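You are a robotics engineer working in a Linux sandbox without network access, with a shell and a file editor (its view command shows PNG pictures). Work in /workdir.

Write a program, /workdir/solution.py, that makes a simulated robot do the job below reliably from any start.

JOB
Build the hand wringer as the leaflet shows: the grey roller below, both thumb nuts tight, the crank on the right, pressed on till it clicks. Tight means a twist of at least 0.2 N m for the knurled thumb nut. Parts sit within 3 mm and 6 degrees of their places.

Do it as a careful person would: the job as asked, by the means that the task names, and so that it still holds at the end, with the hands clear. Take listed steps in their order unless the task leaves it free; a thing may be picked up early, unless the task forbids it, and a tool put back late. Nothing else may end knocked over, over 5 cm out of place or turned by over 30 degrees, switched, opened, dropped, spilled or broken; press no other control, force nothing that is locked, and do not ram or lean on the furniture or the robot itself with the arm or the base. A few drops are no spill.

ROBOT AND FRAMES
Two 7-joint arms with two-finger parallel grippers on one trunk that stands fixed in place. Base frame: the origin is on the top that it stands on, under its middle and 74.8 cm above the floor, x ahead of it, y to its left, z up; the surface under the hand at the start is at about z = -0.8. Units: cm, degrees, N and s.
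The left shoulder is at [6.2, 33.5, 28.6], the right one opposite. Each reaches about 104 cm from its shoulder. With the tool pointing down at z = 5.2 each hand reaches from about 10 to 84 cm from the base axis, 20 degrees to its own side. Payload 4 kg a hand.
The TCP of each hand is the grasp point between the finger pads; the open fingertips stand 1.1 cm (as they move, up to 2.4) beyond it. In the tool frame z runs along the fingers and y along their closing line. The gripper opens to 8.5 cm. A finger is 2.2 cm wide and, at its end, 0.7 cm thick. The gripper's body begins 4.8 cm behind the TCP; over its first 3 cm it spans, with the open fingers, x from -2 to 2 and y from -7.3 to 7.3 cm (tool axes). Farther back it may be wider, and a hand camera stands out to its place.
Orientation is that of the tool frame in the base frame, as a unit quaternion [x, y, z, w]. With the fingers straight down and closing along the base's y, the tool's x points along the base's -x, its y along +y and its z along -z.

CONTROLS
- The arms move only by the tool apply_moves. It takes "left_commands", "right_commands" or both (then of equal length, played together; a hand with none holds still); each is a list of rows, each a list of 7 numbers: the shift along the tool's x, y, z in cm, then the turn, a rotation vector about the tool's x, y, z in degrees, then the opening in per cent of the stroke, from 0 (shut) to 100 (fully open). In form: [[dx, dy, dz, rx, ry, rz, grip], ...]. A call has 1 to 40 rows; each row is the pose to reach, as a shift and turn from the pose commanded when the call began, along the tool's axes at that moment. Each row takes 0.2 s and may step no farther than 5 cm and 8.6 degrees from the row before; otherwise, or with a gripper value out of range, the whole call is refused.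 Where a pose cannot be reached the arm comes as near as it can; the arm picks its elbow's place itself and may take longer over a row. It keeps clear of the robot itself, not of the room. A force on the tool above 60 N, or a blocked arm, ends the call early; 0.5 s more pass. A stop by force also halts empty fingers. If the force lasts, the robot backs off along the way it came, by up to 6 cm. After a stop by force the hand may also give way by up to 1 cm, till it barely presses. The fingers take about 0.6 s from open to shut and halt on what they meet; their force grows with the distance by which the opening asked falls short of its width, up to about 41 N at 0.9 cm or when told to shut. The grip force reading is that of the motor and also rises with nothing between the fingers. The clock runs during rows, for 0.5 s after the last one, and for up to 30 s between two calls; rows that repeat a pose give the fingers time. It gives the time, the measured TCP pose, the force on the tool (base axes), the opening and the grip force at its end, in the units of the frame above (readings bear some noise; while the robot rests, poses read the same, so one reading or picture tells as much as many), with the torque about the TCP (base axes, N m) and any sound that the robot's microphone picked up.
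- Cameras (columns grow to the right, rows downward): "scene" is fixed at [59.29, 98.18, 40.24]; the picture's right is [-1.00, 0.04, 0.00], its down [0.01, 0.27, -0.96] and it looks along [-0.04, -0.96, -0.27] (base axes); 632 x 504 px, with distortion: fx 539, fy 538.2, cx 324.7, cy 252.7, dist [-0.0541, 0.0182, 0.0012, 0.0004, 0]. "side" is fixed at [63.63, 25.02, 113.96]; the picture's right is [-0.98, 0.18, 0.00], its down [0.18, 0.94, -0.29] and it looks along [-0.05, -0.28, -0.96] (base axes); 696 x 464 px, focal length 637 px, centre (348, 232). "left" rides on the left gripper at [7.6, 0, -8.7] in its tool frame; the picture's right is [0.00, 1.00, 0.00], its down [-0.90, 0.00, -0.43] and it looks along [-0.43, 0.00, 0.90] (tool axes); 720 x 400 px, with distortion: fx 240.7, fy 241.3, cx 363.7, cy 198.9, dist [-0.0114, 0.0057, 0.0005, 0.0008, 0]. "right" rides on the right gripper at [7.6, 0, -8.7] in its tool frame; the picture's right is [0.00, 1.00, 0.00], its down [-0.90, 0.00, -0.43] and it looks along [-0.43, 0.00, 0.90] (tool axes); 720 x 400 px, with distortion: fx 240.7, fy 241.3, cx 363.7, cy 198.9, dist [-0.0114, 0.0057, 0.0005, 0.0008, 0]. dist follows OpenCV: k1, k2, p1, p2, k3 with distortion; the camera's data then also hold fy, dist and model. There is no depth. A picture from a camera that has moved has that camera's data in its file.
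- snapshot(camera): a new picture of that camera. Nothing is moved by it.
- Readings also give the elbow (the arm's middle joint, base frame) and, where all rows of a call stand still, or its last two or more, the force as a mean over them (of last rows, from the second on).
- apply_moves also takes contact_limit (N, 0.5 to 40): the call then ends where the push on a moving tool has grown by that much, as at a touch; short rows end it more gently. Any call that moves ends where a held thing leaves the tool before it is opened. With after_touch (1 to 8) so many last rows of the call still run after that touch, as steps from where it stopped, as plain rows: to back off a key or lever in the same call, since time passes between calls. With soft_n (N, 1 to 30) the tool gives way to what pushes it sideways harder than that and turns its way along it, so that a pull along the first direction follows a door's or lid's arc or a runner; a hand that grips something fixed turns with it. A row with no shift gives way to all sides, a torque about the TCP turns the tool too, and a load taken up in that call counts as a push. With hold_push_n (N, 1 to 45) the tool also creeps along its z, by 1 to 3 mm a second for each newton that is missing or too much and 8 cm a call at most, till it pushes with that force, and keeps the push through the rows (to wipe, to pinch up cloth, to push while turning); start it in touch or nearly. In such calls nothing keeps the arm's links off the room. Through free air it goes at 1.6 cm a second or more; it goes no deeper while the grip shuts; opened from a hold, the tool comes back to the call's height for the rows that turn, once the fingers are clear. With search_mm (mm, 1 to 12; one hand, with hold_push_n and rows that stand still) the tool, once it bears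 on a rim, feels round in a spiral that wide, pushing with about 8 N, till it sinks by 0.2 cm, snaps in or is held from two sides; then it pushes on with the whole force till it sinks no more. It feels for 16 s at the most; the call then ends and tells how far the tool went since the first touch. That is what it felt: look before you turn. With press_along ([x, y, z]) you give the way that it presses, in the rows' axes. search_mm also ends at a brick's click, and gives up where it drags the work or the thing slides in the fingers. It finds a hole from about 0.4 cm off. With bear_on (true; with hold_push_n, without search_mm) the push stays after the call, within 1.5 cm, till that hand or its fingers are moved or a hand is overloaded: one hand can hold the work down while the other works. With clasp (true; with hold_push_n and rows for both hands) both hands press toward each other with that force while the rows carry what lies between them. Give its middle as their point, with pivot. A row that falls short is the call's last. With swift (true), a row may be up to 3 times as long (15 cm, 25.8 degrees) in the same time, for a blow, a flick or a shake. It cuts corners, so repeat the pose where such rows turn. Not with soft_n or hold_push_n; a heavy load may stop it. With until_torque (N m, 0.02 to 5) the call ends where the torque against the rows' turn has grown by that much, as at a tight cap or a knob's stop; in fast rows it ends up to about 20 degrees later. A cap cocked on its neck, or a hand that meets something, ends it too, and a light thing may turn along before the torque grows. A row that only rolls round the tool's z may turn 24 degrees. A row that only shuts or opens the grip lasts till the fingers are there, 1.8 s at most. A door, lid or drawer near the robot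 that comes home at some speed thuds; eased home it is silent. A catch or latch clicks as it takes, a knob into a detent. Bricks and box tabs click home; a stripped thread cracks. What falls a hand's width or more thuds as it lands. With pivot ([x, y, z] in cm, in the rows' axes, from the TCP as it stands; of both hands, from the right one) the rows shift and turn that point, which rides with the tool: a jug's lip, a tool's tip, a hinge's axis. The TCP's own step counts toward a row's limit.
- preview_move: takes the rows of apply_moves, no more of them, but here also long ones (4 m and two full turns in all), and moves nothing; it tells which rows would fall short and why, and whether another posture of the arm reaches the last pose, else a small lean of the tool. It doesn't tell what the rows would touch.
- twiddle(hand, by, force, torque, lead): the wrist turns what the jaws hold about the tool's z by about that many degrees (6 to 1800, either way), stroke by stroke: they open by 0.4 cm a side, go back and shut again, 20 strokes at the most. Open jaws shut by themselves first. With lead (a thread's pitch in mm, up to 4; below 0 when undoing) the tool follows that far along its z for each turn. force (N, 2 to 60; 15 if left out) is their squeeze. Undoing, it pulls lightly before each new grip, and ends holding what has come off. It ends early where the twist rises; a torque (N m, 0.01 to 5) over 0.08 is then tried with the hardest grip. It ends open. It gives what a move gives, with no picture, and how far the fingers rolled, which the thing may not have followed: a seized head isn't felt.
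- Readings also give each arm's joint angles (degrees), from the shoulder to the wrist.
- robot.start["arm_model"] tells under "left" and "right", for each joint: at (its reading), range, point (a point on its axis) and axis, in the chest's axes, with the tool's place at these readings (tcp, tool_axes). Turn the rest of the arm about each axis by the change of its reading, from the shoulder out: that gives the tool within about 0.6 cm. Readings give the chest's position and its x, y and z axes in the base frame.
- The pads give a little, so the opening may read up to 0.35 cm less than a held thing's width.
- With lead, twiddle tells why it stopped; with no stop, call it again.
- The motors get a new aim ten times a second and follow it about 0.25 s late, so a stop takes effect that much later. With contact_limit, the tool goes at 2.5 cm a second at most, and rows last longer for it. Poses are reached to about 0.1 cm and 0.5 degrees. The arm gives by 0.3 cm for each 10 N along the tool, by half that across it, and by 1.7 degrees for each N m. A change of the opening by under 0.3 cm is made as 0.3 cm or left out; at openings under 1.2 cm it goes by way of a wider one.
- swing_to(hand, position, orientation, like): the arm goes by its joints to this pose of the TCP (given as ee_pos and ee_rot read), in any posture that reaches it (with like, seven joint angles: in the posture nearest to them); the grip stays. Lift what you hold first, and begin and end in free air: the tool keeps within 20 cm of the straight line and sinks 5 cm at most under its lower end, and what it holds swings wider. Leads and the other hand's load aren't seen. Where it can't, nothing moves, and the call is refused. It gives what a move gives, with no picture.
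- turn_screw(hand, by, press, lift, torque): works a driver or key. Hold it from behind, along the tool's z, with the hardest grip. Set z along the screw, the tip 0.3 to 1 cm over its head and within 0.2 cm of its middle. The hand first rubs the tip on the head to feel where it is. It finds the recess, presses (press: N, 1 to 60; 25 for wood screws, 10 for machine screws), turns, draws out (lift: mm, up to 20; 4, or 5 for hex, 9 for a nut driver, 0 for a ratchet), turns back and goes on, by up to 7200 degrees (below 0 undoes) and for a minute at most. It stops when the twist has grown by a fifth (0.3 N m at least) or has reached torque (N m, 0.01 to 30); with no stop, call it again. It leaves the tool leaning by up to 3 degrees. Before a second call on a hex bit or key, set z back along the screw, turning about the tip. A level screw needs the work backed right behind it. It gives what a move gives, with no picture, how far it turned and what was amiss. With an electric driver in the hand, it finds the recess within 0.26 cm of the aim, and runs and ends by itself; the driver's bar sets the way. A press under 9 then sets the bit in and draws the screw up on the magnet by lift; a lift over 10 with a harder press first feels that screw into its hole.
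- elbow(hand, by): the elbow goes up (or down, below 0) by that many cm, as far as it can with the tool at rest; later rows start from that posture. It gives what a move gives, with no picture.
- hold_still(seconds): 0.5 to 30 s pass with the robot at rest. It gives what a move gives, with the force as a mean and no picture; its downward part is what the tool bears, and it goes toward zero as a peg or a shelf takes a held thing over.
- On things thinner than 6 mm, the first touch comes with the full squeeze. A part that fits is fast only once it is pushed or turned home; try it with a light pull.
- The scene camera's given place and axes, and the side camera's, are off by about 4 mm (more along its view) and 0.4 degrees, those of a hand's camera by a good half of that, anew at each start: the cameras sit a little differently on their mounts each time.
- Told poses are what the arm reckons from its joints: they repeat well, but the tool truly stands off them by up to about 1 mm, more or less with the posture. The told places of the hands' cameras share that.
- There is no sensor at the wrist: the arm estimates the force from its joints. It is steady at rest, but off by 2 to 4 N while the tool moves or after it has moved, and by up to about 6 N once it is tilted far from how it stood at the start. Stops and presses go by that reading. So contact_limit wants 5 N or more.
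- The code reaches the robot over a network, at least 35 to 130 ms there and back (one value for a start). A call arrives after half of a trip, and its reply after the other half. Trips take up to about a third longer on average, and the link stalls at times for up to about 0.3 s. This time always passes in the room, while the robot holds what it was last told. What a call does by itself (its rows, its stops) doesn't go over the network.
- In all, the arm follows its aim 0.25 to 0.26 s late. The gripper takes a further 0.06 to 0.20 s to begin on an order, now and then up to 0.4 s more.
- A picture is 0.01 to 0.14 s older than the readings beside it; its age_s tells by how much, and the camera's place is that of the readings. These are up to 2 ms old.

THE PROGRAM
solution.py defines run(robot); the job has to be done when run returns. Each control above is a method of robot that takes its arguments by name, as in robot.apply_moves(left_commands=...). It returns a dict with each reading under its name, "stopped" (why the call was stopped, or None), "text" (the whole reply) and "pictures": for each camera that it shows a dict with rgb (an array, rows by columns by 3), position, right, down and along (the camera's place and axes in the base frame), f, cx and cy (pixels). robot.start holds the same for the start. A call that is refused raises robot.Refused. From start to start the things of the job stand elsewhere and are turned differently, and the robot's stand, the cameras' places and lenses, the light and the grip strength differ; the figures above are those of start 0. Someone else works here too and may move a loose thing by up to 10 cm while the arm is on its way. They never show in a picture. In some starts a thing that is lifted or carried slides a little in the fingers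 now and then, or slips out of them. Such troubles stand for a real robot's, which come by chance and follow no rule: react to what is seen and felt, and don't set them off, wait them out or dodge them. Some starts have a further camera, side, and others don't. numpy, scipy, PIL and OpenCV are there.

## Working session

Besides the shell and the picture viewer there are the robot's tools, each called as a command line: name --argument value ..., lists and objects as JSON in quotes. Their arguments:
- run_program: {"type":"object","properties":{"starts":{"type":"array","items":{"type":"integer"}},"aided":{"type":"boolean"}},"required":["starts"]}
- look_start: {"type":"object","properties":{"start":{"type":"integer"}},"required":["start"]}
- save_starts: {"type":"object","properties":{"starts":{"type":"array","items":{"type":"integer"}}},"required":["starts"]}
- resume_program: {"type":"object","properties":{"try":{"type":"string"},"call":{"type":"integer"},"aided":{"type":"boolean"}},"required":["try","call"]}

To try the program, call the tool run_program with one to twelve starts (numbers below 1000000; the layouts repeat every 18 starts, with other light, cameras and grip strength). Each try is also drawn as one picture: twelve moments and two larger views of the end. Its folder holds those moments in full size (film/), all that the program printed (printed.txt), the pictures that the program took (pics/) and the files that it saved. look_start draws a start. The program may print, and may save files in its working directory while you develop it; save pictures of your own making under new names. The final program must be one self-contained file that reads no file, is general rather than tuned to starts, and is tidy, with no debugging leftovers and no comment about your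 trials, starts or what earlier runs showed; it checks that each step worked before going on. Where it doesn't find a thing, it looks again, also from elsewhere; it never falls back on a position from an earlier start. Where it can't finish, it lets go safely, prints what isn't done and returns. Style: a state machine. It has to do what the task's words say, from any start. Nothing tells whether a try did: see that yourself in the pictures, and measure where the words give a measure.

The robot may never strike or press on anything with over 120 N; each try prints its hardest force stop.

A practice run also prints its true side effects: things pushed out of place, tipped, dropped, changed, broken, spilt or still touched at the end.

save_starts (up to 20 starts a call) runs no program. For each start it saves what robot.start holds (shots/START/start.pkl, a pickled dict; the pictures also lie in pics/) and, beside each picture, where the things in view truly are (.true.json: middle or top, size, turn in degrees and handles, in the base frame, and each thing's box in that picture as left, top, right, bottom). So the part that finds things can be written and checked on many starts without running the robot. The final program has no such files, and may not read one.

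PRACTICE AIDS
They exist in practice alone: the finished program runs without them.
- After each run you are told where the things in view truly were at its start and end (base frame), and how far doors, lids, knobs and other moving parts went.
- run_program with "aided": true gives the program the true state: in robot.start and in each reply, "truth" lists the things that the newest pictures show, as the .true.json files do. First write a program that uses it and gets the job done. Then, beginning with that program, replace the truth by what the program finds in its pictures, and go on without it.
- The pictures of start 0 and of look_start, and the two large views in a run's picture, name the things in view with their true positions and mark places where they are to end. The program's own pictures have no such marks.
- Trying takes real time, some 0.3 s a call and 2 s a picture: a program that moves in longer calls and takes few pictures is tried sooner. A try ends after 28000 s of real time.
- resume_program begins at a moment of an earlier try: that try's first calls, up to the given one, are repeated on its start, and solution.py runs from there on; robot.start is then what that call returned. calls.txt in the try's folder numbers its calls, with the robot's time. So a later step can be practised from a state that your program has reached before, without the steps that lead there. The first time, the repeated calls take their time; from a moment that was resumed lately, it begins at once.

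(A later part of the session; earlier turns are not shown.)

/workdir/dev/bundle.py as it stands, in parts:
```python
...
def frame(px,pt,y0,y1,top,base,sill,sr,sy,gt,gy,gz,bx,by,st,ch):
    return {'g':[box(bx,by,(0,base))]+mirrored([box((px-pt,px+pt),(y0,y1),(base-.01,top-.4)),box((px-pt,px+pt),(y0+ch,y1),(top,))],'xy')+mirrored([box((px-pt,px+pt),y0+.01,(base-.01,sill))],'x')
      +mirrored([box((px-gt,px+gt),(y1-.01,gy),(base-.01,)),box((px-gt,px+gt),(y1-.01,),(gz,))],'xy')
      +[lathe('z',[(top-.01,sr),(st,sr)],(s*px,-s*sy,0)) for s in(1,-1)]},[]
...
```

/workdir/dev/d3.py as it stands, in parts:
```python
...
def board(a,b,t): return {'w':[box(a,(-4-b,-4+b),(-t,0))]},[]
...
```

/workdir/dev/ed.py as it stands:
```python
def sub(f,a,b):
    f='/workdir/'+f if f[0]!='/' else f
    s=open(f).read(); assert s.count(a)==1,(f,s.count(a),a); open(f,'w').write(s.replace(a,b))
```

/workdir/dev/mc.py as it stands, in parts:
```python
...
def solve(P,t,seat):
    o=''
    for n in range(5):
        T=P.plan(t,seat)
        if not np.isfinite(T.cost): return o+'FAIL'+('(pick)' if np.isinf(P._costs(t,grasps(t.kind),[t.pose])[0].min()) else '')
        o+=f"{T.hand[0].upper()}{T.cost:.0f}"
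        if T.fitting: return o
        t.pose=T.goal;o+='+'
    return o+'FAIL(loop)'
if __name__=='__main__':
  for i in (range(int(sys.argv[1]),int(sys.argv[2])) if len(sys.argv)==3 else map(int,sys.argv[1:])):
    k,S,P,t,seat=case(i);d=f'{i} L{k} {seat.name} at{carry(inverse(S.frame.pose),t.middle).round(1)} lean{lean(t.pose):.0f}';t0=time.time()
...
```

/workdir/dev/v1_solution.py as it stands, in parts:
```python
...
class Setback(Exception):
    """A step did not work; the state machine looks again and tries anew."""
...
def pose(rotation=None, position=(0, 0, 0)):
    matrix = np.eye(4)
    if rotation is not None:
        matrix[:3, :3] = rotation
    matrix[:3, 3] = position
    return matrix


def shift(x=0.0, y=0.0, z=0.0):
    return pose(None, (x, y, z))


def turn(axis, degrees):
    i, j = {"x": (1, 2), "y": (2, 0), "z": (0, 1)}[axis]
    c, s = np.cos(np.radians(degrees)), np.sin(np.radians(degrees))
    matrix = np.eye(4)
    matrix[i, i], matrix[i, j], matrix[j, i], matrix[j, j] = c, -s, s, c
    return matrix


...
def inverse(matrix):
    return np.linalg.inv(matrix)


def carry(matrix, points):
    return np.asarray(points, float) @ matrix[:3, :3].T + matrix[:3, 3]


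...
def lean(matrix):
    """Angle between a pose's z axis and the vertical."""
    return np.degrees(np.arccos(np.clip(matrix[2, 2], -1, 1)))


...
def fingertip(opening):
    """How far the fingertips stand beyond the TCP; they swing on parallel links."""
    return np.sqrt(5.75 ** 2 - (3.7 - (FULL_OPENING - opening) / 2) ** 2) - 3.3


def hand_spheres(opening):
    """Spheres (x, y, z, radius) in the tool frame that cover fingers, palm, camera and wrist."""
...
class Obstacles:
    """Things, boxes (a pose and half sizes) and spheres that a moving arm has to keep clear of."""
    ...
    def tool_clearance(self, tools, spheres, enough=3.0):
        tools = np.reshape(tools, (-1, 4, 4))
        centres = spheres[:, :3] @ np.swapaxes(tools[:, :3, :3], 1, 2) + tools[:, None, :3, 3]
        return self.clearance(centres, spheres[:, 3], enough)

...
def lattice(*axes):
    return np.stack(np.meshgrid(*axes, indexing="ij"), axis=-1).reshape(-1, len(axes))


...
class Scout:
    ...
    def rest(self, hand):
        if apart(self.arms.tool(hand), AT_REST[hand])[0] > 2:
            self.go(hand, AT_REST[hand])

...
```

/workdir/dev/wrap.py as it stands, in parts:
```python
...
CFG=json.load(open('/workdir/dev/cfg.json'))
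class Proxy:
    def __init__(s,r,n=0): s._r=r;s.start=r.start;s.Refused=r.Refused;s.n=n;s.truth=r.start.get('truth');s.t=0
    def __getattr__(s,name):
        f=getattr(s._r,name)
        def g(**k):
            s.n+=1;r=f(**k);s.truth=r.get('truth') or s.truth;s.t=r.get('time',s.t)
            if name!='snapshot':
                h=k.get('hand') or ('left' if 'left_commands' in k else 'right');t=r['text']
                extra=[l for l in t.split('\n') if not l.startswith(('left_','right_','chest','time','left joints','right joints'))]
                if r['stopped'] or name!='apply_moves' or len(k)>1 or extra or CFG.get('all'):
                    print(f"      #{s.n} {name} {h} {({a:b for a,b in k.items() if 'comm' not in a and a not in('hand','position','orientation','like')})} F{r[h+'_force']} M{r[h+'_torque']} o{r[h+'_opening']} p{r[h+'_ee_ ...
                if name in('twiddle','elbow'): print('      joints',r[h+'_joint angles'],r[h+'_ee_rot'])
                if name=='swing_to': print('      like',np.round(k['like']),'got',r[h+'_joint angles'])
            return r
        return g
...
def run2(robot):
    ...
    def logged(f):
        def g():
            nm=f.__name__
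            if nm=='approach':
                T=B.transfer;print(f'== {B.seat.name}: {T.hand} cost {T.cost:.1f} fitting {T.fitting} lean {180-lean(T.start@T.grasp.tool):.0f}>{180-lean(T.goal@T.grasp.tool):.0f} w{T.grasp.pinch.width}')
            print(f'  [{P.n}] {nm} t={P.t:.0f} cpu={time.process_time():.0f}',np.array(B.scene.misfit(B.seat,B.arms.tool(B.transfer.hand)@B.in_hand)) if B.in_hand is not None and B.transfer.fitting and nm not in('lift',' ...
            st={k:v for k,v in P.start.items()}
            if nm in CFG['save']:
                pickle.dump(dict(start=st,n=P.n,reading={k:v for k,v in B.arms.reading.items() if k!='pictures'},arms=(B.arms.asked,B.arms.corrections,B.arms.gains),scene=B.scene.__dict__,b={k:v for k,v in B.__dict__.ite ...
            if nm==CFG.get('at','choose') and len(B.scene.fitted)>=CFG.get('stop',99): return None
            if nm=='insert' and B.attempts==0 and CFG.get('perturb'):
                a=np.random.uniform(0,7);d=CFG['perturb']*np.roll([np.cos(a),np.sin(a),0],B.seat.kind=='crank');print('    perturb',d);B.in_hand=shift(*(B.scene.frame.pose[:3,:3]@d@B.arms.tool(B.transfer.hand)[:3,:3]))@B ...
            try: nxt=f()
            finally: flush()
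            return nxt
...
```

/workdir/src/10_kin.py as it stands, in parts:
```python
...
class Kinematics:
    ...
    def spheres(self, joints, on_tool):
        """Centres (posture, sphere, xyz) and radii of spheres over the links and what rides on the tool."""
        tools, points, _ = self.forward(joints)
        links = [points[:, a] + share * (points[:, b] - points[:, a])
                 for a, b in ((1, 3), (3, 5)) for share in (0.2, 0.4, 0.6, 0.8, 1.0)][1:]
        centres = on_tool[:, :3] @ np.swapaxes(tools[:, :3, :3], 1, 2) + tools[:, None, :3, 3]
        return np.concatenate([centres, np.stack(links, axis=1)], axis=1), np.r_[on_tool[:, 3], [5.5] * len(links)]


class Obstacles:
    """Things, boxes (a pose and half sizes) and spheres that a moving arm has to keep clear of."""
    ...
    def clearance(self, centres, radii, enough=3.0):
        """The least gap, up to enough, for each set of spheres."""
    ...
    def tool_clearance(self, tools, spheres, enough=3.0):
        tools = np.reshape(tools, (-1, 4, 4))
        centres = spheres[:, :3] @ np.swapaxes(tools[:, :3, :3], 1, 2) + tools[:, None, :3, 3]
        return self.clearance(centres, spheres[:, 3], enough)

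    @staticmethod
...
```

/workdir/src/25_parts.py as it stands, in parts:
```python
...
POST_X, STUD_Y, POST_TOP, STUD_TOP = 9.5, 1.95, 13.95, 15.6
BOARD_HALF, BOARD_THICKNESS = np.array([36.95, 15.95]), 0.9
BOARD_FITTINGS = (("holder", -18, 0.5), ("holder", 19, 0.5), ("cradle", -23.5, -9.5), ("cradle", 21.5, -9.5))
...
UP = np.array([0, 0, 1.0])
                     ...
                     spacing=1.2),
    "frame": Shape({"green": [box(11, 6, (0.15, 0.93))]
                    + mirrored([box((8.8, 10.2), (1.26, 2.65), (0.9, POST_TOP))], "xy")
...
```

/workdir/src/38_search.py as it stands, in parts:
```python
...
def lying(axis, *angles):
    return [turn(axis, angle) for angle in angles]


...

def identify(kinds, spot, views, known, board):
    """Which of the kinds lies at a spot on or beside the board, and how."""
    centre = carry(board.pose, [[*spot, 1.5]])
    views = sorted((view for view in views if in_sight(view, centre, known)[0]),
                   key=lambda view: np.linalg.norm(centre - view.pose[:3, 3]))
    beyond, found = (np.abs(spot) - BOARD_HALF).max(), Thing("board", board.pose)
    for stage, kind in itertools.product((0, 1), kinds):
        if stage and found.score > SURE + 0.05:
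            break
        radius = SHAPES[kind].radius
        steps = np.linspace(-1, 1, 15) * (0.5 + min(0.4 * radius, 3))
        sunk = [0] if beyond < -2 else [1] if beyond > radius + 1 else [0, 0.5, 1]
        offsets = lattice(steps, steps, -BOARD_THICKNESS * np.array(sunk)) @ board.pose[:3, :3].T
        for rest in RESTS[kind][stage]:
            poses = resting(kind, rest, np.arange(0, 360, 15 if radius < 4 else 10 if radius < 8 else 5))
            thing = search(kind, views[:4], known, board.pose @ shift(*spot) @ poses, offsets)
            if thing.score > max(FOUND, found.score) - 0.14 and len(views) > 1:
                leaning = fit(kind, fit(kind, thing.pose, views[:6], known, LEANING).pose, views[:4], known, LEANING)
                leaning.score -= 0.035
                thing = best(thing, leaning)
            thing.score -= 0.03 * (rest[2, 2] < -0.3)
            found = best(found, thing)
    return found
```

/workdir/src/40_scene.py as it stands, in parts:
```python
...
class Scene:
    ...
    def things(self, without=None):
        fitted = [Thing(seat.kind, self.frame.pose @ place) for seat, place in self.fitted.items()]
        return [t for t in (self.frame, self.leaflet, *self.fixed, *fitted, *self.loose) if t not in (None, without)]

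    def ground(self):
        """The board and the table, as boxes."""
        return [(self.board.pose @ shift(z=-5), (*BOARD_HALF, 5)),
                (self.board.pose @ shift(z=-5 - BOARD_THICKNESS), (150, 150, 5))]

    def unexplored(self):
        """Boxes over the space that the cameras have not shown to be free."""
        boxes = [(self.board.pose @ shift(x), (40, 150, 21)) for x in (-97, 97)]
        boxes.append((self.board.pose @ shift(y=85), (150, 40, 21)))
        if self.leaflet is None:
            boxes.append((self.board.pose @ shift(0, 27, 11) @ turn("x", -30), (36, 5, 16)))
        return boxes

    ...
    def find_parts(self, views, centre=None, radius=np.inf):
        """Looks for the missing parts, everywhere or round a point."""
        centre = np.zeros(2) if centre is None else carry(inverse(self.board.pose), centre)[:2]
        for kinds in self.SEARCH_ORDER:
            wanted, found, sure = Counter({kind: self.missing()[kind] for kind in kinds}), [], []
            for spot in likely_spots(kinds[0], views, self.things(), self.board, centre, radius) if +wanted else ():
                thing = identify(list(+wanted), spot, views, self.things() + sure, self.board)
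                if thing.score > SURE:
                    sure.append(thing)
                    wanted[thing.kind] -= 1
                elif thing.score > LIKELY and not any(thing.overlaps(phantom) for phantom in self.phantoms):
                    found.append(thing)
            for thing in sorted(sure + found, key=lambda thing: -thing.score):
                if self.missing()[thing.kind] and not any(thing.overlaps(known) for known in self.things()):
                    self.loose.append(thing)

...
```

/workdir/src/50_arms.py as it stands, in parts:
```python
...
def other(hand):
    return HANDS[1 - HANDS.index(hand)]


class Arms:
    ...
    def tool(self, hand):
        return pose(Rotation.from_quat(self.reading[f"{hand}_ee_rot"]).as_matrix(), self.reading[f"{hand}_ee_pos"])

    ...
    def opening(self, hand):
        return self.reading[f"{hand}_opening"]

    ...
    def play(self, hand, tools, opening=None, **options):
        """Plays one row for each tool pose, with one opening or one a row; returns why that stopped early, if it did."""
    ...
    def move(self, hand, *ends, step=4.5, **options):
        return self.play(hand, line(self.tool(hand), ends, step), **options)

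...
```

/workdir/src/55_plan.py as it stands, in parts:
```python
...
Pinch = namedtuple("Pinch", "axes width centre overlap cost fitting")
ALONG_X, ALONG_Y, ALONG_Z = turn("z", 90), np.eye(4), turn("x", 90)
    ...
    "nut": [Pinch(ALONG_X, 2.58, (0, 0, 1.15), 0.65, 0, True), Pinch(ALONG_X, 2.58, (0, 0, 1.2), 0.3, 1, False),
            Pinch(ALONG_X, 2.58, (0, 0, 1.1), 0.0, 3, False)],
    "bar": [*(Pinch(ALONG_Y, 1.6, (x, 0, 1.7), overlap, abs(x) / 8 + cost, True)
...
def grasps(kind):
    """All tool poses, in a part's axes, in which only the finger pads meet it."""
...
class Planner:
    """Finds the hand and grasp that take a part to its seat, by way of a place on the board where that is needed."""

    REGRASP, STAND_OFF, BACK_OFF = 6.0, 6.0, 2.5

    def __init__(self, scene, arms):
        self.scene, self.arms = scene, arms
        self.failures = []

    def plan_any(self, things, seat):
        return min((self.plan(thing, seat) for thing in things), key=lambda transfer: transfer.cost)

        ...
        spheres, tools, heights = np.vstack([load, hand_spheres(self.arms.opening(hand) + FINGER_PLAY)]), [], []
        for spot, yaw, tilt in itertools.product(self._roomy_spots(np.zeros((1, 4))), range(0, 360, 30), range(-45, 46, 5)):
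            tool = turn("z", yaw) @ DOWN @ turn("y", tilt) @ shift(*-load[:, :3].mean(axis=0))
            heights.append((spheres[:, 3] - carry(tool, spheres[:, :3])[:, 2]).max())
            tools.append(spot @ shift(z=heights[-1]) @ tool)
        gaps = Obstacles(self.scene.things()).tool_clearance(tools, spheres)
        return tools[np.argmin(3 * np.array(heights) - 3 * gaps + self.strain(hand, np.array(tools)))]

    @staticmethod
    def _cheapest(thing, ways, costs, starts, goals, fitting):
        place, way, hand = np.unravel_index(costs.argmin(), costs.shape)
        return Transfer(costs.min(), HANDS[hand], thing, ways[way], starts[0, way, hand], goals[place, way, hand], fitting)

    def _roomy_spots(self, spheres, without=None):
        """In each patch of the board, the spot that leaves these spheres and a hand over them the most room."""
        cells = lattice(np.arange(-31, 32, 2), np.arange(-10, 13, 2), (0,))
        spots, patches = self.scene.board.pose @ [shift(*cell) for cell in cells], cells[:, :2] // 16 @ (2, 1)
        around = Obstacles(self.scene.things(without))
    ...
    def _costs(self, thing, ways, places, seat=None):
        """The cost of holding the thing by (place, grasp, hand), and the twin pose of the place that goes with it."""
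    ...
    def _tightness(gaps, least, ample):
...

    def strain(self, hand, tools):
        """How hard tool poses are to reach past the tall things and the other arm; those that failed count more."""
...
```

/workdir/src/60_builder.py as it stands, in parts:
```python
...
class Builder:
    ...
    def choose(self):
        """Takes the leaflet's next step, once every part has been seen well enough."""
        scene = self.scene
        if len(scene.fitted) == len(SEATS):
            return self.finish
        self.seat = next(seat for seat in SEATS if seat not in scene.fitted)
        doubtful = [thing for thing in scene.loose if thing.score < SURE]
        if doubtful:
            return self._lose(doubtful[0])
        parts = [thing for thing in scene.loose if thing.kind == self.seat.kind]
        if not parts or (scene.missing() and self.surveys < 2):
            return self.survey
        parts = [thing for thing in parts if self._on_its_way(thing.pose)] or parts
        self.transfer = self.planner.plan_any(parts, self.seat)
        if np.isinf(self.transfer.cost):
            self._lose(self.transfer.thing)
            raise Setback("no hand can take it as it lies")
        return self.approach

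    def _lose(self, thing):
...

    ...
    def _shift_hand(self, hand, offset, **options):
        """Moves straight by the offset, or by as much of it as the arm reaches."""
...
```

```bash
cd /workdir/dev && cat ../src/00_head.py | sed -n 1,93p; cat > t.py <<'E'
from ed import sub
sub('src/10_kin.py','''        centres = spheres[:, :3] @ np.swapaxes(tools[:, :3, :3], 1, 2) + tools[:, None, :3, 3]
        return self.clearance(centres, spheres[:, 3], enough)
''','''        return np.concatenate([
            self.clearance(spheres[:, :3] @ np.swapaxes(batch[:, :3, :3], 1, 2) + batch[:, None, :3, 3], spheres[:, 3], enough)
            for batch in np.array_split(tools, len(tools) // 400 + 1)])
''')
E
python3 t.py; G="35 55 57 61 69 72 76 78 100 104 107 114 117"; python3 mc.py $G 2>&1
```

```text
"""Builds the hand wringer with two arms.

Lengths are in cm, angles in degrees, forces in N. A pose is a 4 x 4 matrix. The wringer frame's own
axes are: x to the right (seen from FRONT), y to the back, z up from the board.
"""
import contextlib
import copy
import functools
import itertools
from collections import Counter, namedtuple

import cv2
import numpy as np
from scipy import ndimage
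from scipy.spatial import ConvexHull
from scipy.spatial.transform import Rotation

HANDS = ("left", "right")


class Setback(Exception):
    """A step did not work; the state machine looks again and tries anew."""


# ---------------------------------------------------------------- geometry

def pose(rotation=None, position=(0, 0, 0)):
    matrix = np.eye(4)
    if rotation is not None:
        matrix[:3, :3] = rotation
    matrix[:3, 3] = position
    return matrix


def shift(x=0.0, y=0.0, z=0.0):
    return pose(None, (x, y, z))


def turn(axis, degrees):
    i, j = {"x": (1, 2), "y": (2, 0), "z": (0, 1)}[axis]
    c, s = np.cos(np.radians(degrees)), np.sin(np.radians(degrees))
    matrix = np.eye(4)
    matrix[i, i], matrix[i, j], matrix[j, i], matrix[j, j] = c, -s, s, c
    return matrix


def nudge(step):
    """The pose made of a shift and a rotation vector in radians."""
    return pose(cv2.Rodrigues(np.array(step[3:], float))[0], step[:3])


def inverse(matrix):
    return np.linalg.inv(matrix)


def carry(matrix, points):
    return np.asarray(points, float) @ matrix[:3, :3].T + matrix[:3, 3]


def unit(vectors):
    vectors = np.asarray(vectors, float)
    return vectors / np.maximum(np.linalg.norm(vectors, axis=-1, keepdims=True), 1e-12)


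def rotation_vector(matrix):
    return Rotation.from_matrix(matrix[..., :3, :3]).as_rotvec()


def apart(a, b):
    """Distance and angle between two poses."""
    cosine = (np.trace(a[:3, :3].T @ b[:3, :3]) - 1) / 2
    return np.linalg.norm(a[:3, 3] - b[:3, 3]), np.degrees(np.arccos(np.clip(cosine, -1, 1)))


def lean(matrix):
    """Angle between a pose's z axis and the vertical."""
    return np.degrees(np.arccos(np.clip(matrix[2, 2], -1, 1)))


def line(start, ends, step=4.5, swivel=8.0):
    """Poses along straight lines from start through each of ends."""
    poses = []
    for end in ends:
        distance, angle = apart(start, end)
        count = int(max(1, np.ceil(distance / step), np.ceil(angle / swivel)))
        spin = rotation_vector(inverse(start) @ end)
        for share in np.arange(1, count + 1) / count:
            between = start @ nudge([0, 0, 0, *(spin * share)])
            between[:3, 3] = start[:3, 3] + share * (end[:3, 3] - start[:3, 3])
            poses.append(between)
        start = end
    return poses

35 L1 left pressure block at[-3.8  5.7  2.1] lean90 L25+L13+L2 14s
55 L17 left thumb nut at[-11.2  -8.9   0.8] lean180 R31+L15+L5 11s
57 L1 top bar at[-27.    4.7   1.4] lean142 L25+L5 5s
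61 L7 left pressure block at[-22.4   1.6   1.7] lean122 L13+L4 7s
69 L0 left spring at[-0.   3.2  1.8] lean90 FAIL(pick) 6s
72 L17 right thumb nut at[  5.9 -21.5  -0.1] lean180 FAIL(pick) 6s
76 L10 left thumb nut at[-4.5 -8.7  0.8] lean180 L33+L17+R7 12s
78 L13 right pressure block at[5.3 4.6 2.1] lean90 FAIL(pick) 7s
100 L13 right thumb nut at[  2.2 -14.7   0.8] lean180 L32+R15+R5 12s
104 L12 right thumb nut at[  5.9 -11.4   0.8] lean180 R34+L15+L5 13s
107 L1 right spring at[6.4 3.3 1.8] lean90 FAIL(pick) 6s
114 L2 top bar at[-35.7  -6.    1.4] lean142 R25+L6 5s
117 L2 right thumb nut at[ -0.1 -12.1   0.8] lean180 R32+R16+L6 13s
```

```bash
cd /workdir/dev && cat > t.py <<'E'
from ed import sub
sub('src/55_plan.py','''            Pinch(ALONG_X, 2.58, (0, 0, 1.1), 0.0, 3, False)],''','''            Pinch(ALONG_X, 2.58, (0, 0, 1.1), 0.0, 3, False), Pinch(ALONG_X, 1.45, (0, 0, 0.3), 0.15, 4, False)],''')
sub('src/55_plan.py','''    @staticmethod
    def _cheapest(''','''    def dragging(self, thing):
        """The hand, and its first and last pose, whose shut fingertips best draw a thing out into the open."""
        scene, body = self.scene, thing.shape.spheres(shift(z=0.7) @ thing.pose)
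        around, middle = Obstacles(scene.things(thing), scene.unexplored()), body[:, :3].mean(axis=0)
        ways = self.DRAG * np.array(lying("z", *range(0, 360, 15)))[:, :3, 0]
        gaps = np.array([around.tool_clearance([shift(*(share * way)) for way in ways], body, 6)
                         for share in np.linspace(0, 1, 9)])
        off_board = (np.abs(carry(inverse(scene.board.pose), middle + ways)[:, :2]) - BOARD_HALF + 4).max(axis=1)
        headroom = around.tool_clearance([shift(*(middle + way)) for way in ways], np.array([[0, 0, 5.0, 0]]), 15)
        way = ways[np.argmax(headroom + 20 * (gaps.min(axis=0) - gaps[0]) - 3 * np.maximum(off_board, 0))]
        inner = carry(thing.pose, thing.shape.inner)
        x, y, z = inner[np.linalg.norm(inner - inner.mean(axis=0), axis=1).argmin()]
        top = carry(thing.pose, thing.shape.points)
        top = top[np.linalg.norm(top[:, :2] - (x, y), axis=1) < 1.2, 2].max(initial=z)
        tools = np.array([shift(x, y, top) @ turn("z", yaw) @ DOWN @ turn("y", tilt) @ shift(np.sign(tilt), 0, -fingertip(0))
                          for yaw, tilt in itertools.product(range(0, 360, 15), range(-50, 51, 10))])
        path = [shift(*offset) @ tools for offset in (2 * UP, 0 * UP, way)]
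        tight = self._tightness(np.min([around.tool_clearance(p, hand_spheres(0), 1) for p in path], axis=0), 0.0, 1)
        costs = np.array([tight + 3 * tools[:, 2, 2] + np.max([self.strain(hand, p) for p in path], axis=0) for hand in HANDS])
        if np.isinf(costs.min()):
            raise Setback("no hand can take it as it lies")
        hand, index = np.unravel_index(costs.argmin(), costs.shape)
        return HANDS[hand], tools[index], shift(*way) @ tools[index]

    @staticmethod
    def _cheapest(''')
sub('src/55_plan.py','REGRASP, STAND_OFF, BACK_OFF = 6.0, 6.0, 2.5','REGRASP, STAND_OFF, BACK_OFF, DRAG = 6.0, 6.0, 2.5, 5.0')
sub('src/60_builder.py','''        if np.isinf(self.transfer.cost):
            self._lose(self.transfer.thing)
            raise Setback("no hand can take it as it lies")
        return self.approach
''','''        return self.drag if np.isinf(self.transfer.cost) else self.approach

    def drag(self):
        """No grasp fits the part where it lies: draws it out into the open under the fingertips."""
        self._lose(self.transfer.thing)
        hand, first, last = self.planner.dragging(self.transfer.thing)
        self.transfer = self.transfer._replace(hand=hand)
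        self.scout.rest(other(hand))
        self.scout.go(hand, shift(z=2) @ first, 0, then=[first, last])
        self.arms.move(hand, shift(z=-0.5) @ first, step=0.15, contact_limit=5)
        self.arms.move(hand, last @ inverse(first) @ self.arms.tool(hand), step=0.3, contact_limit=2 * self.TOUCH)
        self._shift_hand(hand, 2 * UP)
        raise Setback("it lay where no hand could take it")
''')
sub('src/38_search.py','''def identify(kinds, spot, views, known, board):
    """Which of the kinds lies at a spot on or beside the board, and how."""
    centre = carry(board.pose, [[*spot, 1.5]])
''','''def identify(kinds, spot, views, known, board, frame):
    """Which of the kinds lies at a spot on the board, on the frame's foot or on the table, and how."""
    centre = carry(board.pose, [[*spot, 1.5]])
    on_foot = (np.abs(carry(inverse(frame.pose), centre)[0, :2]) < FOOT_HALF + 1).all()
''')
sub('src/38_search.py','''        sunk = [0] if beyond < -2 else''','''        sunk = [0, -0.5, -1] if on_foot else [0] if beyond < -2 else''')
sub('src/40_scene.py','self.things() + sure, self.board)','self.things() + sure, self.board, self.frame)')
sub('src/25_parts.py','''BOARD_HALF, BOARD_THICKNESS = np.array([36.95, 15.95]), 0.9''','''FOOT_HALF, BOARD_HALF, BOARD_THICKNESS = np.array([11.0, 6.0]), np.array([36.95, 15.95]), 0.9''')
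sub('src/25_parts.py','box(11, 6, (0.15, 0.93))','box(*FOOT_HALF, (0.15, 0.93))')
sub('dev/mc.py',"""        if not np.isfinite(T.cost): return o+'FAIL'+('(pick)' if np.isinf(P._costs(t,grasps(t.kind),[t.pose])[0].min()) else '')
""","""        if not np.isfinite(T.cost):
            try: h,a,b=P.dragging(t)
            except Setback: return o+'FAIL'
            t.pose=b@inverse(a)@t.pose;p=carry(inverse(P.scene.frame.pose),t.middle)
            if (np.abs(p[:2])>[12.5,7.5]).any(): t.pose=shift(z=P.scene.frame.pose[2,3]-carry(t.pose,t.shape.corners)[:,2].min())@t.pose
            o+=f'D{h[0]}{180-lean(a):.0f}{p.round(1)}'.replace(' ',',');continue
""")
sub('dev/wrap.py','''            try: nxt=f()
''','''            if nm=='carry_over' and B.seat.kind in CFG.get('drop',()) and B.seat.name not in DROPPED and B.transfer.fitting:
                DROPPED.add(B.seat.name);h=B.transfer.hand;play=B.arms.play
                def cut(hand,tools,*a,**k):
                    B.arms.play=play;n=max(1,int(len(tools)*np.random.uniform(*CFG.get('share',(.1,.9)))));play(hand,tools[:n]);play(hand,[B.arms.tool(h)],B.arms.opening(h)+1.2);play(hand,[B.arms.tool(h)],0);print('    dropped at',carry(inverse(B.scene.frame.pose),B.arms.tool(h)[:3,3]));return 'dropped'
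                B.arms.play=cut
            try: nxt=f()
''')
sub('dev/wrap.py','class Proxy:','DROPPED=set()\nclass Proxy:')
E
python3 t.py; (python3 mc.py 19 38 39 49 > /tmp/a.txt 2>&1 & python3 mc.py 69 72 78 107 > /tmp/b.txt 2>&1; wait); cat /tmp/a.txt /tmp/b.txt
```

```text
19 L10 right pressure block at[-1.3 -4.   2.1] lean90 Dl50[-1.9,-8.9,,2.1]L14+L1 18s
38 L4 right pressure block at[ 6.2 -4.3  2.1] lean90 Dl50[,3.2,-8.2,,2.1]L25+L13+L1 25s
39 L17 left spring at[3.4 2.6 1.8] lean90 FAIL 6s
49 L0 left pressure block at[-3.   3.7  2.1] lean90 Dl40[-0.5,,8.1,,2.1]R26+R13+R1 26s
69 L0 left spring at[-0.   3.2  1.8] lean90 FAIL 6s
72 L17 right thumb nut at[  5.9 -21.5  -0.1] lean180 Dl20[,,5.3,-16.5,,-0.1]R31+L15+L5 20s
78 L13 right pressure block at[5.3 4.6 2.1] lean90 Dr30[1.7,8.,,2.1]R26+L13+R1 26s
107 L1 right spring at[6.4 3.3 1.8] lean90 FAIL 6s
```

```bash
cd /workdir/dev && cat > t.py <<'E'
from ed import sub
sub('src/55_plan.py','(0, 0, 0.3), 0.15, 4','(0, 0, 0.3), 0.1, 4')
sub('src/55_plan.py','''        tools = np.array([shift(x, y, top) @ turn("z", yaw) @ DOWN @ turn("y", tilt) @ shift(np.sign(tilt), 0, -fingertip(0))
                          for yaw, tilt in itertools.product(range(0, 360, 15), range(-50, 51, 10))])
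''','''        poses = lattice(np.arange(0, 360, 15), np.arange(-50, 51, 10), (-0.8, 0, 0.8))
        tools = np.array([shift(x, y, top) @ turn("z", yaw) @ DOWN @ turn("y", tilt) @ shift(aside, 0, -fingertip(0))
                          for yaw, tilt, aside in poses])
''')
sub('src/55_plan.py','''        costs = np.array([tight + 3 * tools[:, 2, 2] + np.max(''','''        costs = tight + (poses[:, 1] / 25) ** 2 + np.abs(poses[:, 2])
        costs = np.array([costs + np.max(''')
sub('src/55_plan.py','''Obstacles(scene.things(thing), scene.unexplored()), body[:, :3].mean(axis=0)''','''Obstacles(scene.things(thing), scene.ground() + scene.unexplored()), body[:, :3].mean(axis=0)''')
E
python3 t.py; (python3 mc.py 19 38 39 49 > /tmp/a.txt 2>&1 & python3 mc.py 69 72 78 107 > /tmp/b.txt 2>&1; wait); cat /tmp/a.txt /tmp/b.txt; cd ..; echo '{"save":["choose","recover","inspect","replan","turn_down","drag"],"drop":["liner","block","spring","bar","nut","crank"]}' > dev/cfg.json; cat solution.py
```

```text
19 L10 right pressure block at[-1.3 -4.   2.1] lean90 Dl10[-1.9,-8.9,,2.1]L14+L1 18s
38 L4 right pressure block at[ 6.2 -4.3  2.1] lean90 Dl20[,3.2,-8.2,,2.1]L25+L13+L1 27s
39 L17 left spring at[3.4 2.6 1.8] lean90 Dl10[2.8,7.5,1.8]L26+R15+L1 18s
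49 L0 left pressure block at[-3.   3.7  2.1] lean90 Dr10[-0.5,,8.1,,2.1]R26+R13+R1 25s
69 L0 left spring at[-0.   3.2  1.8] lean90 Dr10[-1.4,,8.,,,1.8]R25+L14+R1 19s
72 L17 right thumb nut at[  5.9 -21.5  -0.1] lean180 Dl10[,,5.3,-16.5,,-0.1]R31+L15+L5 22s
78 L13 right pressure block at[5.3 4.6 2.1] lean90 Dr10[1.7,8.,,2.1]R26+L13+R1 27s
107 L1 right spring at[6.4 3.3 1.8] lean90 Dr20[4.2,7.8,1.8]L24+L14+L1 18s
import sys; sys.path.insert(0,'/workdir/dev')
from wrap import run
```

```bash
cd /workdir; cat > dev/cfg.sh <<'E'
#!/bin/sh
# cfg.sh '"key":val,...'
echo "{\"save\":[\"choose\",\"recover\",\"inspect\",\"replan\",\"turn_down\",\"drag\"]${1:+,$1}}" > /workdir/dev/cfg.json; cat /workdir/dev/cfg.json
E
sh dev/cfg.sh '"resume":"/workdir/runs/034_start7/st417_choose.pkl"'
```

```text
{"save":["choose","recover","inspect","replan","turn_down","drag"],"resume":"/workdir/runs/034_start7/st417_choose.pkl"}
```

resume_program --try "034_start7" --call 417 --aided true

```text
start 7: the program ran to its end; ended at 1242 s after 77 calls; force stops 0; side effects: none; picture: runs/035_start7/film.png
truly, at the start (base frame, cm): bearing liner middle [62.1, 32.4, 4.7], turned 72.0 degrees; pressure block middle [90.0, 20.9, 3.1], turned 147.0 degrees; wringer spring middle [38.2, 3.1, 1.7], turned 19.0 degrees; bearing liner middle [71.8, 21.2, 4.7], turned 75.0 degrees; pressure block middle [19.7, 5.1, 3.1], turned 138.0 degrees; wringer spring middle [23.7, 22.1, 1.7], turned -159.0 degrees; grey roller middle [78.0, 26.6, 2.6], turned 89.0 degrees; yellow roller middle [32.0, 27.5, 2.6], turned 89.0 degrees; top bar middle [83.3, 1.8, 1.8], turned -91.0 degrees; knurled thumb nut middle [69.3, 33.0, 1.5], turned 78.0 degrees; knurled thumb nut middle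 [54.2, 26.7, 1.5], turned 130.0 degrees; wringer crank middle [27.5, 13.0, 1.7], turned -60.0 degrees; hand wringer leaflet middle [46.3, -11.1, 13.0], turned 178.0 degrees; wringer frame middle [54.2, 13.6, 8.4], turned 179.0 degrees; wringer board middle [54.3, 17.6, 1.2], turned 179.0 degrees
truly, at the end (base frame, cm): bearing liner middle [44.7, 13.9, 6.9], turned 178.0 degrees; pressure block middle [44.7, 13.9, 11.7], turned 178.0 degrees; wringer spring middle [44.7, 13.9, 13.4], turned 64.0 degrees; bearing liner middle [63.7, 13.5, 6.9], turned 178.0 degrees; pressure block middle [63.7, 13.5, 11.7], turned 179.0 degrees; wringer spring middle [63.7, 13.7, 13.4], turned -39.0 degrees; grey roller middle [54.3, 13.7, 4.6], turned -91.0 degrees; yellow roller middle [53.2, 13.7, 8.6], turned -92.0 degrees; top bar middle [54.1, 13.7, 15.8], turned 178.0 degrees; knurled thumb nut middle [63.6, 11.6, 16.3], turned -179.0 degrees; knurled thumb nut middle [44.7, 15.9, 16.3], turned 97.0 degrees; wringer crank middle [40.3, 14.2, 5.9], turned 87.0 degrees
The wringer is built.
```

```bash
cd /workdir; cut -c1-170 runs/035_start7/log.txt; sh dev/cfg.sh '"drop":["liner","block","spring","bar","nut","crank"]'
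```

```text
  [417] choose t=0 cpu=1 
== crank: right cost 6.9 fitting True lean 13>15 w2.36
  [417] approach t=0 cpu=2 
    search crank 0.80 err[-0.02 -0.02 -0.02] tilt86/88 yaw0.4
  [420] grip t=1129 cpu=2 
      #421 apply_moves right {'contact_limit': 8.0} F[0.5, -0.3, 1.1] M[-0.13, -0.14, 0.07] o4.35 p[26.56, 15.3, 3.61] 
  [422] lift t=1134 cpu=2 
  [423] carry_over t=1135 cpu=2 
    search crank 0.73 err[-0.05  0.02 -0.02] tilt91/92 yaw-0.4
    search crank 0.73 err[-0.05  0.02 -0.03] tilt91/92 yaw-0.5
    fit frame 0.53 d[-0.04  0.17  0.04][-0.1 -0.  -0. ] err[-0.02 -0.03  0.09] tilt0/0 yaw-0.3
    search frame 0.57 err[-0.02 -0.03  0.06] tilt0/0 yaw-0.3
  [425] back_up t=1137 cpu=2 [4.36 0.16 0.23]
      #427 apply_moves left {'contact_limit': 8.0} F[2.4, -0.5, 1.8] M[0.09, -0.3, 0.13] o0.0 p[66.45, 14.53, 10.42] 
  [427] align t=1144 cpu=2 [4.38 0.15 0.23]
      #428 apply_moves right {'contact_limit': 8.0} F[-0.9, -2.0, -1.5] M[0.04, -0.12, 0.15] o2.4 p[38.16, 13.98, 10.22] 
    search crank 0.72 err[-0.   -0.04  0.02] tilt90/92 yaw-0.2
    search crank 0.73 err[ 0.   -0.03  0.02] tilt90/92 yaw-0.2
  [429] insert t=1145 cpu=2 [2.23 0.01 0.28]
      #430 apply_moves right {'contact_limit': 8.0} F[-1.3, -2.2, -1.3] M[0.25, -0.17, 0.14] o2.4 p[40.33, 14.04, 10.24] stopped in row 19 (right hand): the force on the 
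  [430] press t=1150 cpu=3 [0.08 0.09 0.55]
      #431 apply_moves left {} F[7.0, -1.2, 1.1] M[0.06, -0.39, 0.25] o0.0 p[66.38, 14.59, 10.47] 
      #432 apply_moves left {} F[13.3, -2.7, 0.9] M[-0.03, -0.53, 0.27] o0.0 p[66.29, 14.63, 10.52] 
      #433 apply_moves left {} F[17.4, -3.0, 0.8] M[-0.06, -0.6, 0.32] o0.0 p[66.26, 14.64, 10.56] 
      #434 apply_moves left {} F[22.1, -5.1, 0.9] M[-0.03, -0.76, 0.37] o0.0 p[66.25, 14.64, 10.58] 
      #435 apply_moves left {} F[22.9, -5.0, 0.8] M[0.0, -0.78, 0.38] o0.0 p[66.23, 14.65, 10.6] 
      #436 apply_moves left {} F[23.9, -6.4, -3.2] M[-0.04, -0.64, 0.36] o0.0 p[66.21, 14.67, 10.63] heard: snap
      #437 apply_moves left {} F[17.8, -3.3, -2.7] M[-0.01, -0.33, 0.23] o0.0 p[66.23, 14.65, 10.58] 
      #438 apply_moves left {} F[3.2, 0.3, -0.5] M[0.12, -0.24, -0.02] o0.0 p[66.29, 14.65, 10.45] 
      #439 apply_moves left {} F[3.3, -0.1, -0.6] M[0.11, -0.25, -0.01] o0.0 p[66.3, 14.62, 10.45] 
  [440] turn_down t=1163 cpu=3 [-0.11  0.09  0.58]
    search crank 0.60 err[-0.04  0.06  0.06] tilt88/90 yaw0.4
    search crank 0.65 err[-0.08 -0.   -0.24] tilt89/90 yaw0.9
      #444 apply_moves right {'contact_limit': 8.0} F[0.7, 0.7, 0.4] M[-0.16, 0.1, 0.16] o3.2 p[40.41, 13.99, 10.11] 
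  [447] turn_down t=1174 cpu=3 [-0.05  0.15  0.21]
    search crank 0.78 err[-0.02 -0.05  0.05] tilt38/90 yaw0.5
    search crank 0.79 err[-0.01 -0.12  0.16] tilt37/90 yaw1.0
      #451 apply_moves right {'contact_limit': 8.0} F[1.2, -1.4, 0.1] M[0.08, 0.1, 0.43] o3.17 p[40.39, 13.14, 9.69] 
  [454] turn_down t=1185 cpu=3 [-0.04  0.24  0.15]
    search crank 0.76 err[-0.09 -0.06 -0.04] tilt3/90 yaw1.6
    search crank 0.76 err[-0.09 -0.1   0.  ] tilt3/90 yaw2.4
      #458 apply_moves right {'contact_limit': 8.0} F[0.1, 0.4, -0.1] M[-0.03, -0.09, 0.21] o3.17 p[40.35, 13.03, 9.89] 
  [461] turn_down t=1194 cpu=4 [0.01 0.26 0.16]
    search crank 0.72 err[-0.1  -0.02  0.05] tilt2/90 yaw1.7
    search crank 0.73 err[-0.12  0.11 -0.12] tilt2/90 yaw2.4
      #465 apply_moves right {'contact_limit': 8.0} F[1.0, -0.1, -0.8] M[0.01, -0.03, 0.48] o3.26 p[40.32, 12.98, 9.87] 
  [468] turn_down t=1203 cpu=4 [-0.01  0.27  0.34]
    search crank 0.72 err[-0.09 -0.08 -0.01] tilt4/90 yaw1.1
    search crank 0.75 err[-0.1  -0.05 -0.04] tilt4/90 yaw2.0
      #472 apply_moves right {'contact_limit': 8.0} F[0.6, -1.3, 0.5] M[0.09, -0.09, 0.37] o3.17 p[40.45, 12.99, 9.87] 
  [475] turn_down t=1211 cpu=4 [0.02 0.31 0.14]
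    search crank 0.62 err[-0.08  0.19  0.03] tilt12/90 yaw0.8
    search crank 0.67 err[-0.11  0.3  -0.14] tilt12/90 yaw2.3
      #479 apply_moves right {'contact_limit': 8.0} F[0.3, -0.4, 1.0] M[0.04, -0.15, 0.18] o3.2 p[40.46, 13.23, 10.0] 
  [482] turn_down t=1220 cpu=5 [0.06 0.35 0.41]
    search crank 0.67 err[-0.08 -0.04 -0.07] tilt5/90 yaw0.2
    search crank 0.67 err[ 0.05  1.7  -0.1 ] tilt30/90 yaw-1.2
      #486 apply_moves right {'contact_limit': 8.0} F[-1.1, -0.8, -0.6] M[0.1, -0.35, 0.15] o3.2 p[40.49, 13.53, 10.15] 
  [489] turn_down t=1230 cpu=5 [0.01 0.34 0.26]
    search crank 0.68 err[-0.05 -0.08  0.03] tilt1/90 yaw1.1
    search crank 0.71 err[0.18 1.22 0.25] tilt28/90 yaw-0.8
  [492] choose t=1232 cpu=6 
  [492] finish t=1232 cpu=6 
The wringer is built.
{"save":["choose","recover","inspect","replan","turn_down","drag"],"drop":["liner","block","spring","bar","nut","crank"]}
```

run_program --starts '[8,15]' --aided true

```text
start 8: the program ran to its end; ended at 970 s after 410 calls; force stops 0; side effects: pb shoe1 on the floor; picture: runs/036_start8/film.png
truly, at the start (base frame, cm): bearing liner middle [51.9, -22.2, 4.8], turned -168.0 degrees; pressure block middle [67.0, -20.3, 2.3], turned 80.0 degrees; wringer spring middle [55.8, 32.0, 1.8], turned -98.0 degrees; bearing liner middle [54.9, -10.8, 4.8], turned 118.0 degrees; pressure block middle [57.0, 38.8, 3.2], turned 19.0 degrees; wringer spring middle [49.0, 40.5, 1.8], turned -115.0 degrees; grey roller middle [60.3, -15.8, 2.7], turned -12.0 degrees; yellow roller middle [70.2, 29.2, 2.7], turned -12.0 degrees; top bar middle [36.8, -20.5, 1.9], turned -155.0 degrees; knurled thumb nut middle [67.8, -1.6, 1.6], turned -39.0 degrees; knurled thumb nut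 middle [71.7, 12.9, 1.6], turned -136.0 degrees; wringer crank middle [61.3, 33.9, 1.8], turned -123.0 degrees; hand wringer leaflet middle [25.6, 18.0, 13.1], turned 68.0 degrees; wringer frame middle [52.2, 10.1, 8.6], turned 78.0 degrees; wringer board middle [56.1, 9.2, 1.3], turned 78.0 degrees; canning lid middle [18.8, -53.8, 20.9], turned 158.0 degrees
truly, at the end (base frame, cm): bearing liner middle [54.2, 19.4, 7.0], turned -102.0 degrees; pressure block middle [50.2, 0.8, 11.8], turned 78.0 degrees; wringer spring middle [55.8, 32.0, 1.8], turned -98.0 degrees; bearing liner middle [50.2, 0.8, 7.0], turned 78.0 degrees; pressure block middle [153.0, 13.9, -73.0], turned 99.0 degrees; wringer spring middle [49.0, 40.5, 1.8], turned -115.0 degrees; grey roller middle [52.2, 10.1, 4.7], turned -12.0 degrees; yellow roller middle [52.5, 11.1, 8.7], turned -12.0 degrees; top bar middle [36.8, -20.5, 1.9], turned -155.0 degrees; knurled thumb nut middle [67.8, -1.6, 1.6], turned -39.0 degrees; knurled thumb nut middle [71.7, 12.9, 1.6], turned -136.0 degrees; wringer crank middle [61.3, 33.9, 1.8], turned -123.0 degrees; canning lid middle [18.8, -53.8, 20.9], turned 158.0 degrees; canning lid middle [9.0, -51.6, 20.9], turned 158.0 degrees; jar sealer pump middle [30.4, -68.6, 25.4], slid to -0.0 (shut 0.0, open 4.0); new plum jam jar middle [18.8, -53.8, 15.5], turned 158.0 degrees
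truly, parts that move: jar sealer pump slides from 0 (shut) to 40 (open) mm: -0 at the start, -0 to -0 on the way, -0 at the end; jar sealer head slides from 0 (shut) to 36 (open) mm: 0.2 at the start, 0.2 to 0.2 on the way, 0.2 at the end
left liner: the right arm fell short by 12.2 cm: dropped
right liner: the left arm fell short by 6.4 cm: dropped
left pressure block: the left arm fell short by 32.3 cm: dropped
right pressure block: it is not to be seen
right pressure block: it is not to be seen
right pressure block: it is not to be seen
right pressure block: it is not to be seen
right pressure block: it is not to be seen
right pressure block: it is not to be seen
right pressure block: it is not to be seen
right pressure block: it is not to be seen
right pressure block: it is not to be seen
right pressure block: it is not to be seen
right pressure block: it is not to be seen
right pressure block: it is not to be seen
Not done: right pressure block, left spring, right spring, top bar, left thumb nut, right thumb nut, crank

start 15: the program ran to its end; ended at 1409 s after 443 calls; force stops 0; side effects: none; picture: runs/036_start15/film.png
truly, at the start (base frame, cm): bearing liner middle [57.8, 1.1, 4.5], turned 39.0 degrees; pressure block middle [58.2, 23.9, 2.0], turned 143.0 degrees; wringer spring middle [27.2, 21.9, 1.5], turned 56.0 degrees; bearing liner middle [73.3, 12.2, 4.5], turned -88.0 degrees; pressure block middle [28.6, 26.8, 2.9], turned 167.0 degrees; wringer spring middle [27.1, 17.2, 1.5], turned -65.0 degrees; grey roller middle [71.8, 6.3, 2.4], turned 57.0 degrees; yellow roller middle [33.1, 31.1, 2.4], turned 57.0 degrees; top bar middle [63.9, -6.8, 1.6], turned 70.0 degrees; knurled thumb nut middle [56.6,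 15.3, 1.2], turned 73.0 degrees; knurled thumb nut middle [50.2, 26.7, 1.2], turned 4.0 degrees; wringer crank middle [15.8, 20.2, 1.5], turned -48.0 degrees; wringer frame middle [44.8, 7.7, 8.2], turned 147.0 degrees; wringer board middle [47.0, 11.0, 1.0], turned 147.0 degrees; hand wringer leaflet middle [31.7, -16.6, 12.7], turned 155.0 degrees
truly, at the end (base frame, cm): bearing liner middle [62.6, -1.4, 2.9], turned -47.0 degrees; pressure block middle [58.2, 23.9, 2.0], turned 143.0 degrees; wringer spring middle [27.2, 21.9, 1.5], turned 56.0 degrees; bearing liner middle [52.9, 2.5, 6.7], turned 147.0 degrees; pressure block middle [28.6, 26.8, 2.9], turned 167.0 degrees; wringer spring middle [27.1, 17.2, 1.5], turned -65.0 degrees; grey roller middle [71.8, 6.3, 2.4], turned 57.0 degrees; yellow roller middle [33.1, 31.1, 2.4], turned 57.0 degrees; top bar middle [64.0, -6.9, 1.6], turned 69.0 degrees; knurled thumb nut middle [56.6, 15.3, 1.2], turned 73.0 degrees; knurled thumb nut middle [50.2, 26.7, 1.2], turned 4.0 degrees; wringer crank middle [15.8, 20.2, 1.5], turned -48.0 degrees; orange t-shirt middle [10.3, -58.6, 2.7], its own corners (two of the hem, then the upper outer ends) [[10.1, -60.6, 1.6], [11.7, -59.2, -0.4], [6.3, -53.8, -0.4], [20.4, -62.2, 0.2]], the middle of its top edge [14.0, -53.6, -0.4], 19% lying open
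left liner: the left arm fell short by 1.3 cm: dropped
left liner: it is not to be seen
right liner: it is not to be seen
right liner: it is not to be seen
right liner: it is not to be seen
right liner: it is not to be seen
right liner: it is not to be seen
right liner: it is not to be seen
right liner: it is not to be seen
right liner: it is not to be seen
right liner: it is not to be seen
right liner: it is not to be seen
right liner: it is not to be seen
right liner: it is not to be seen
Not done: right liner, grey roller, yellow roller, left pressure block, right pressure block, left spring, right spring, top bar, left thumb nut, right thumb nut, crank
```

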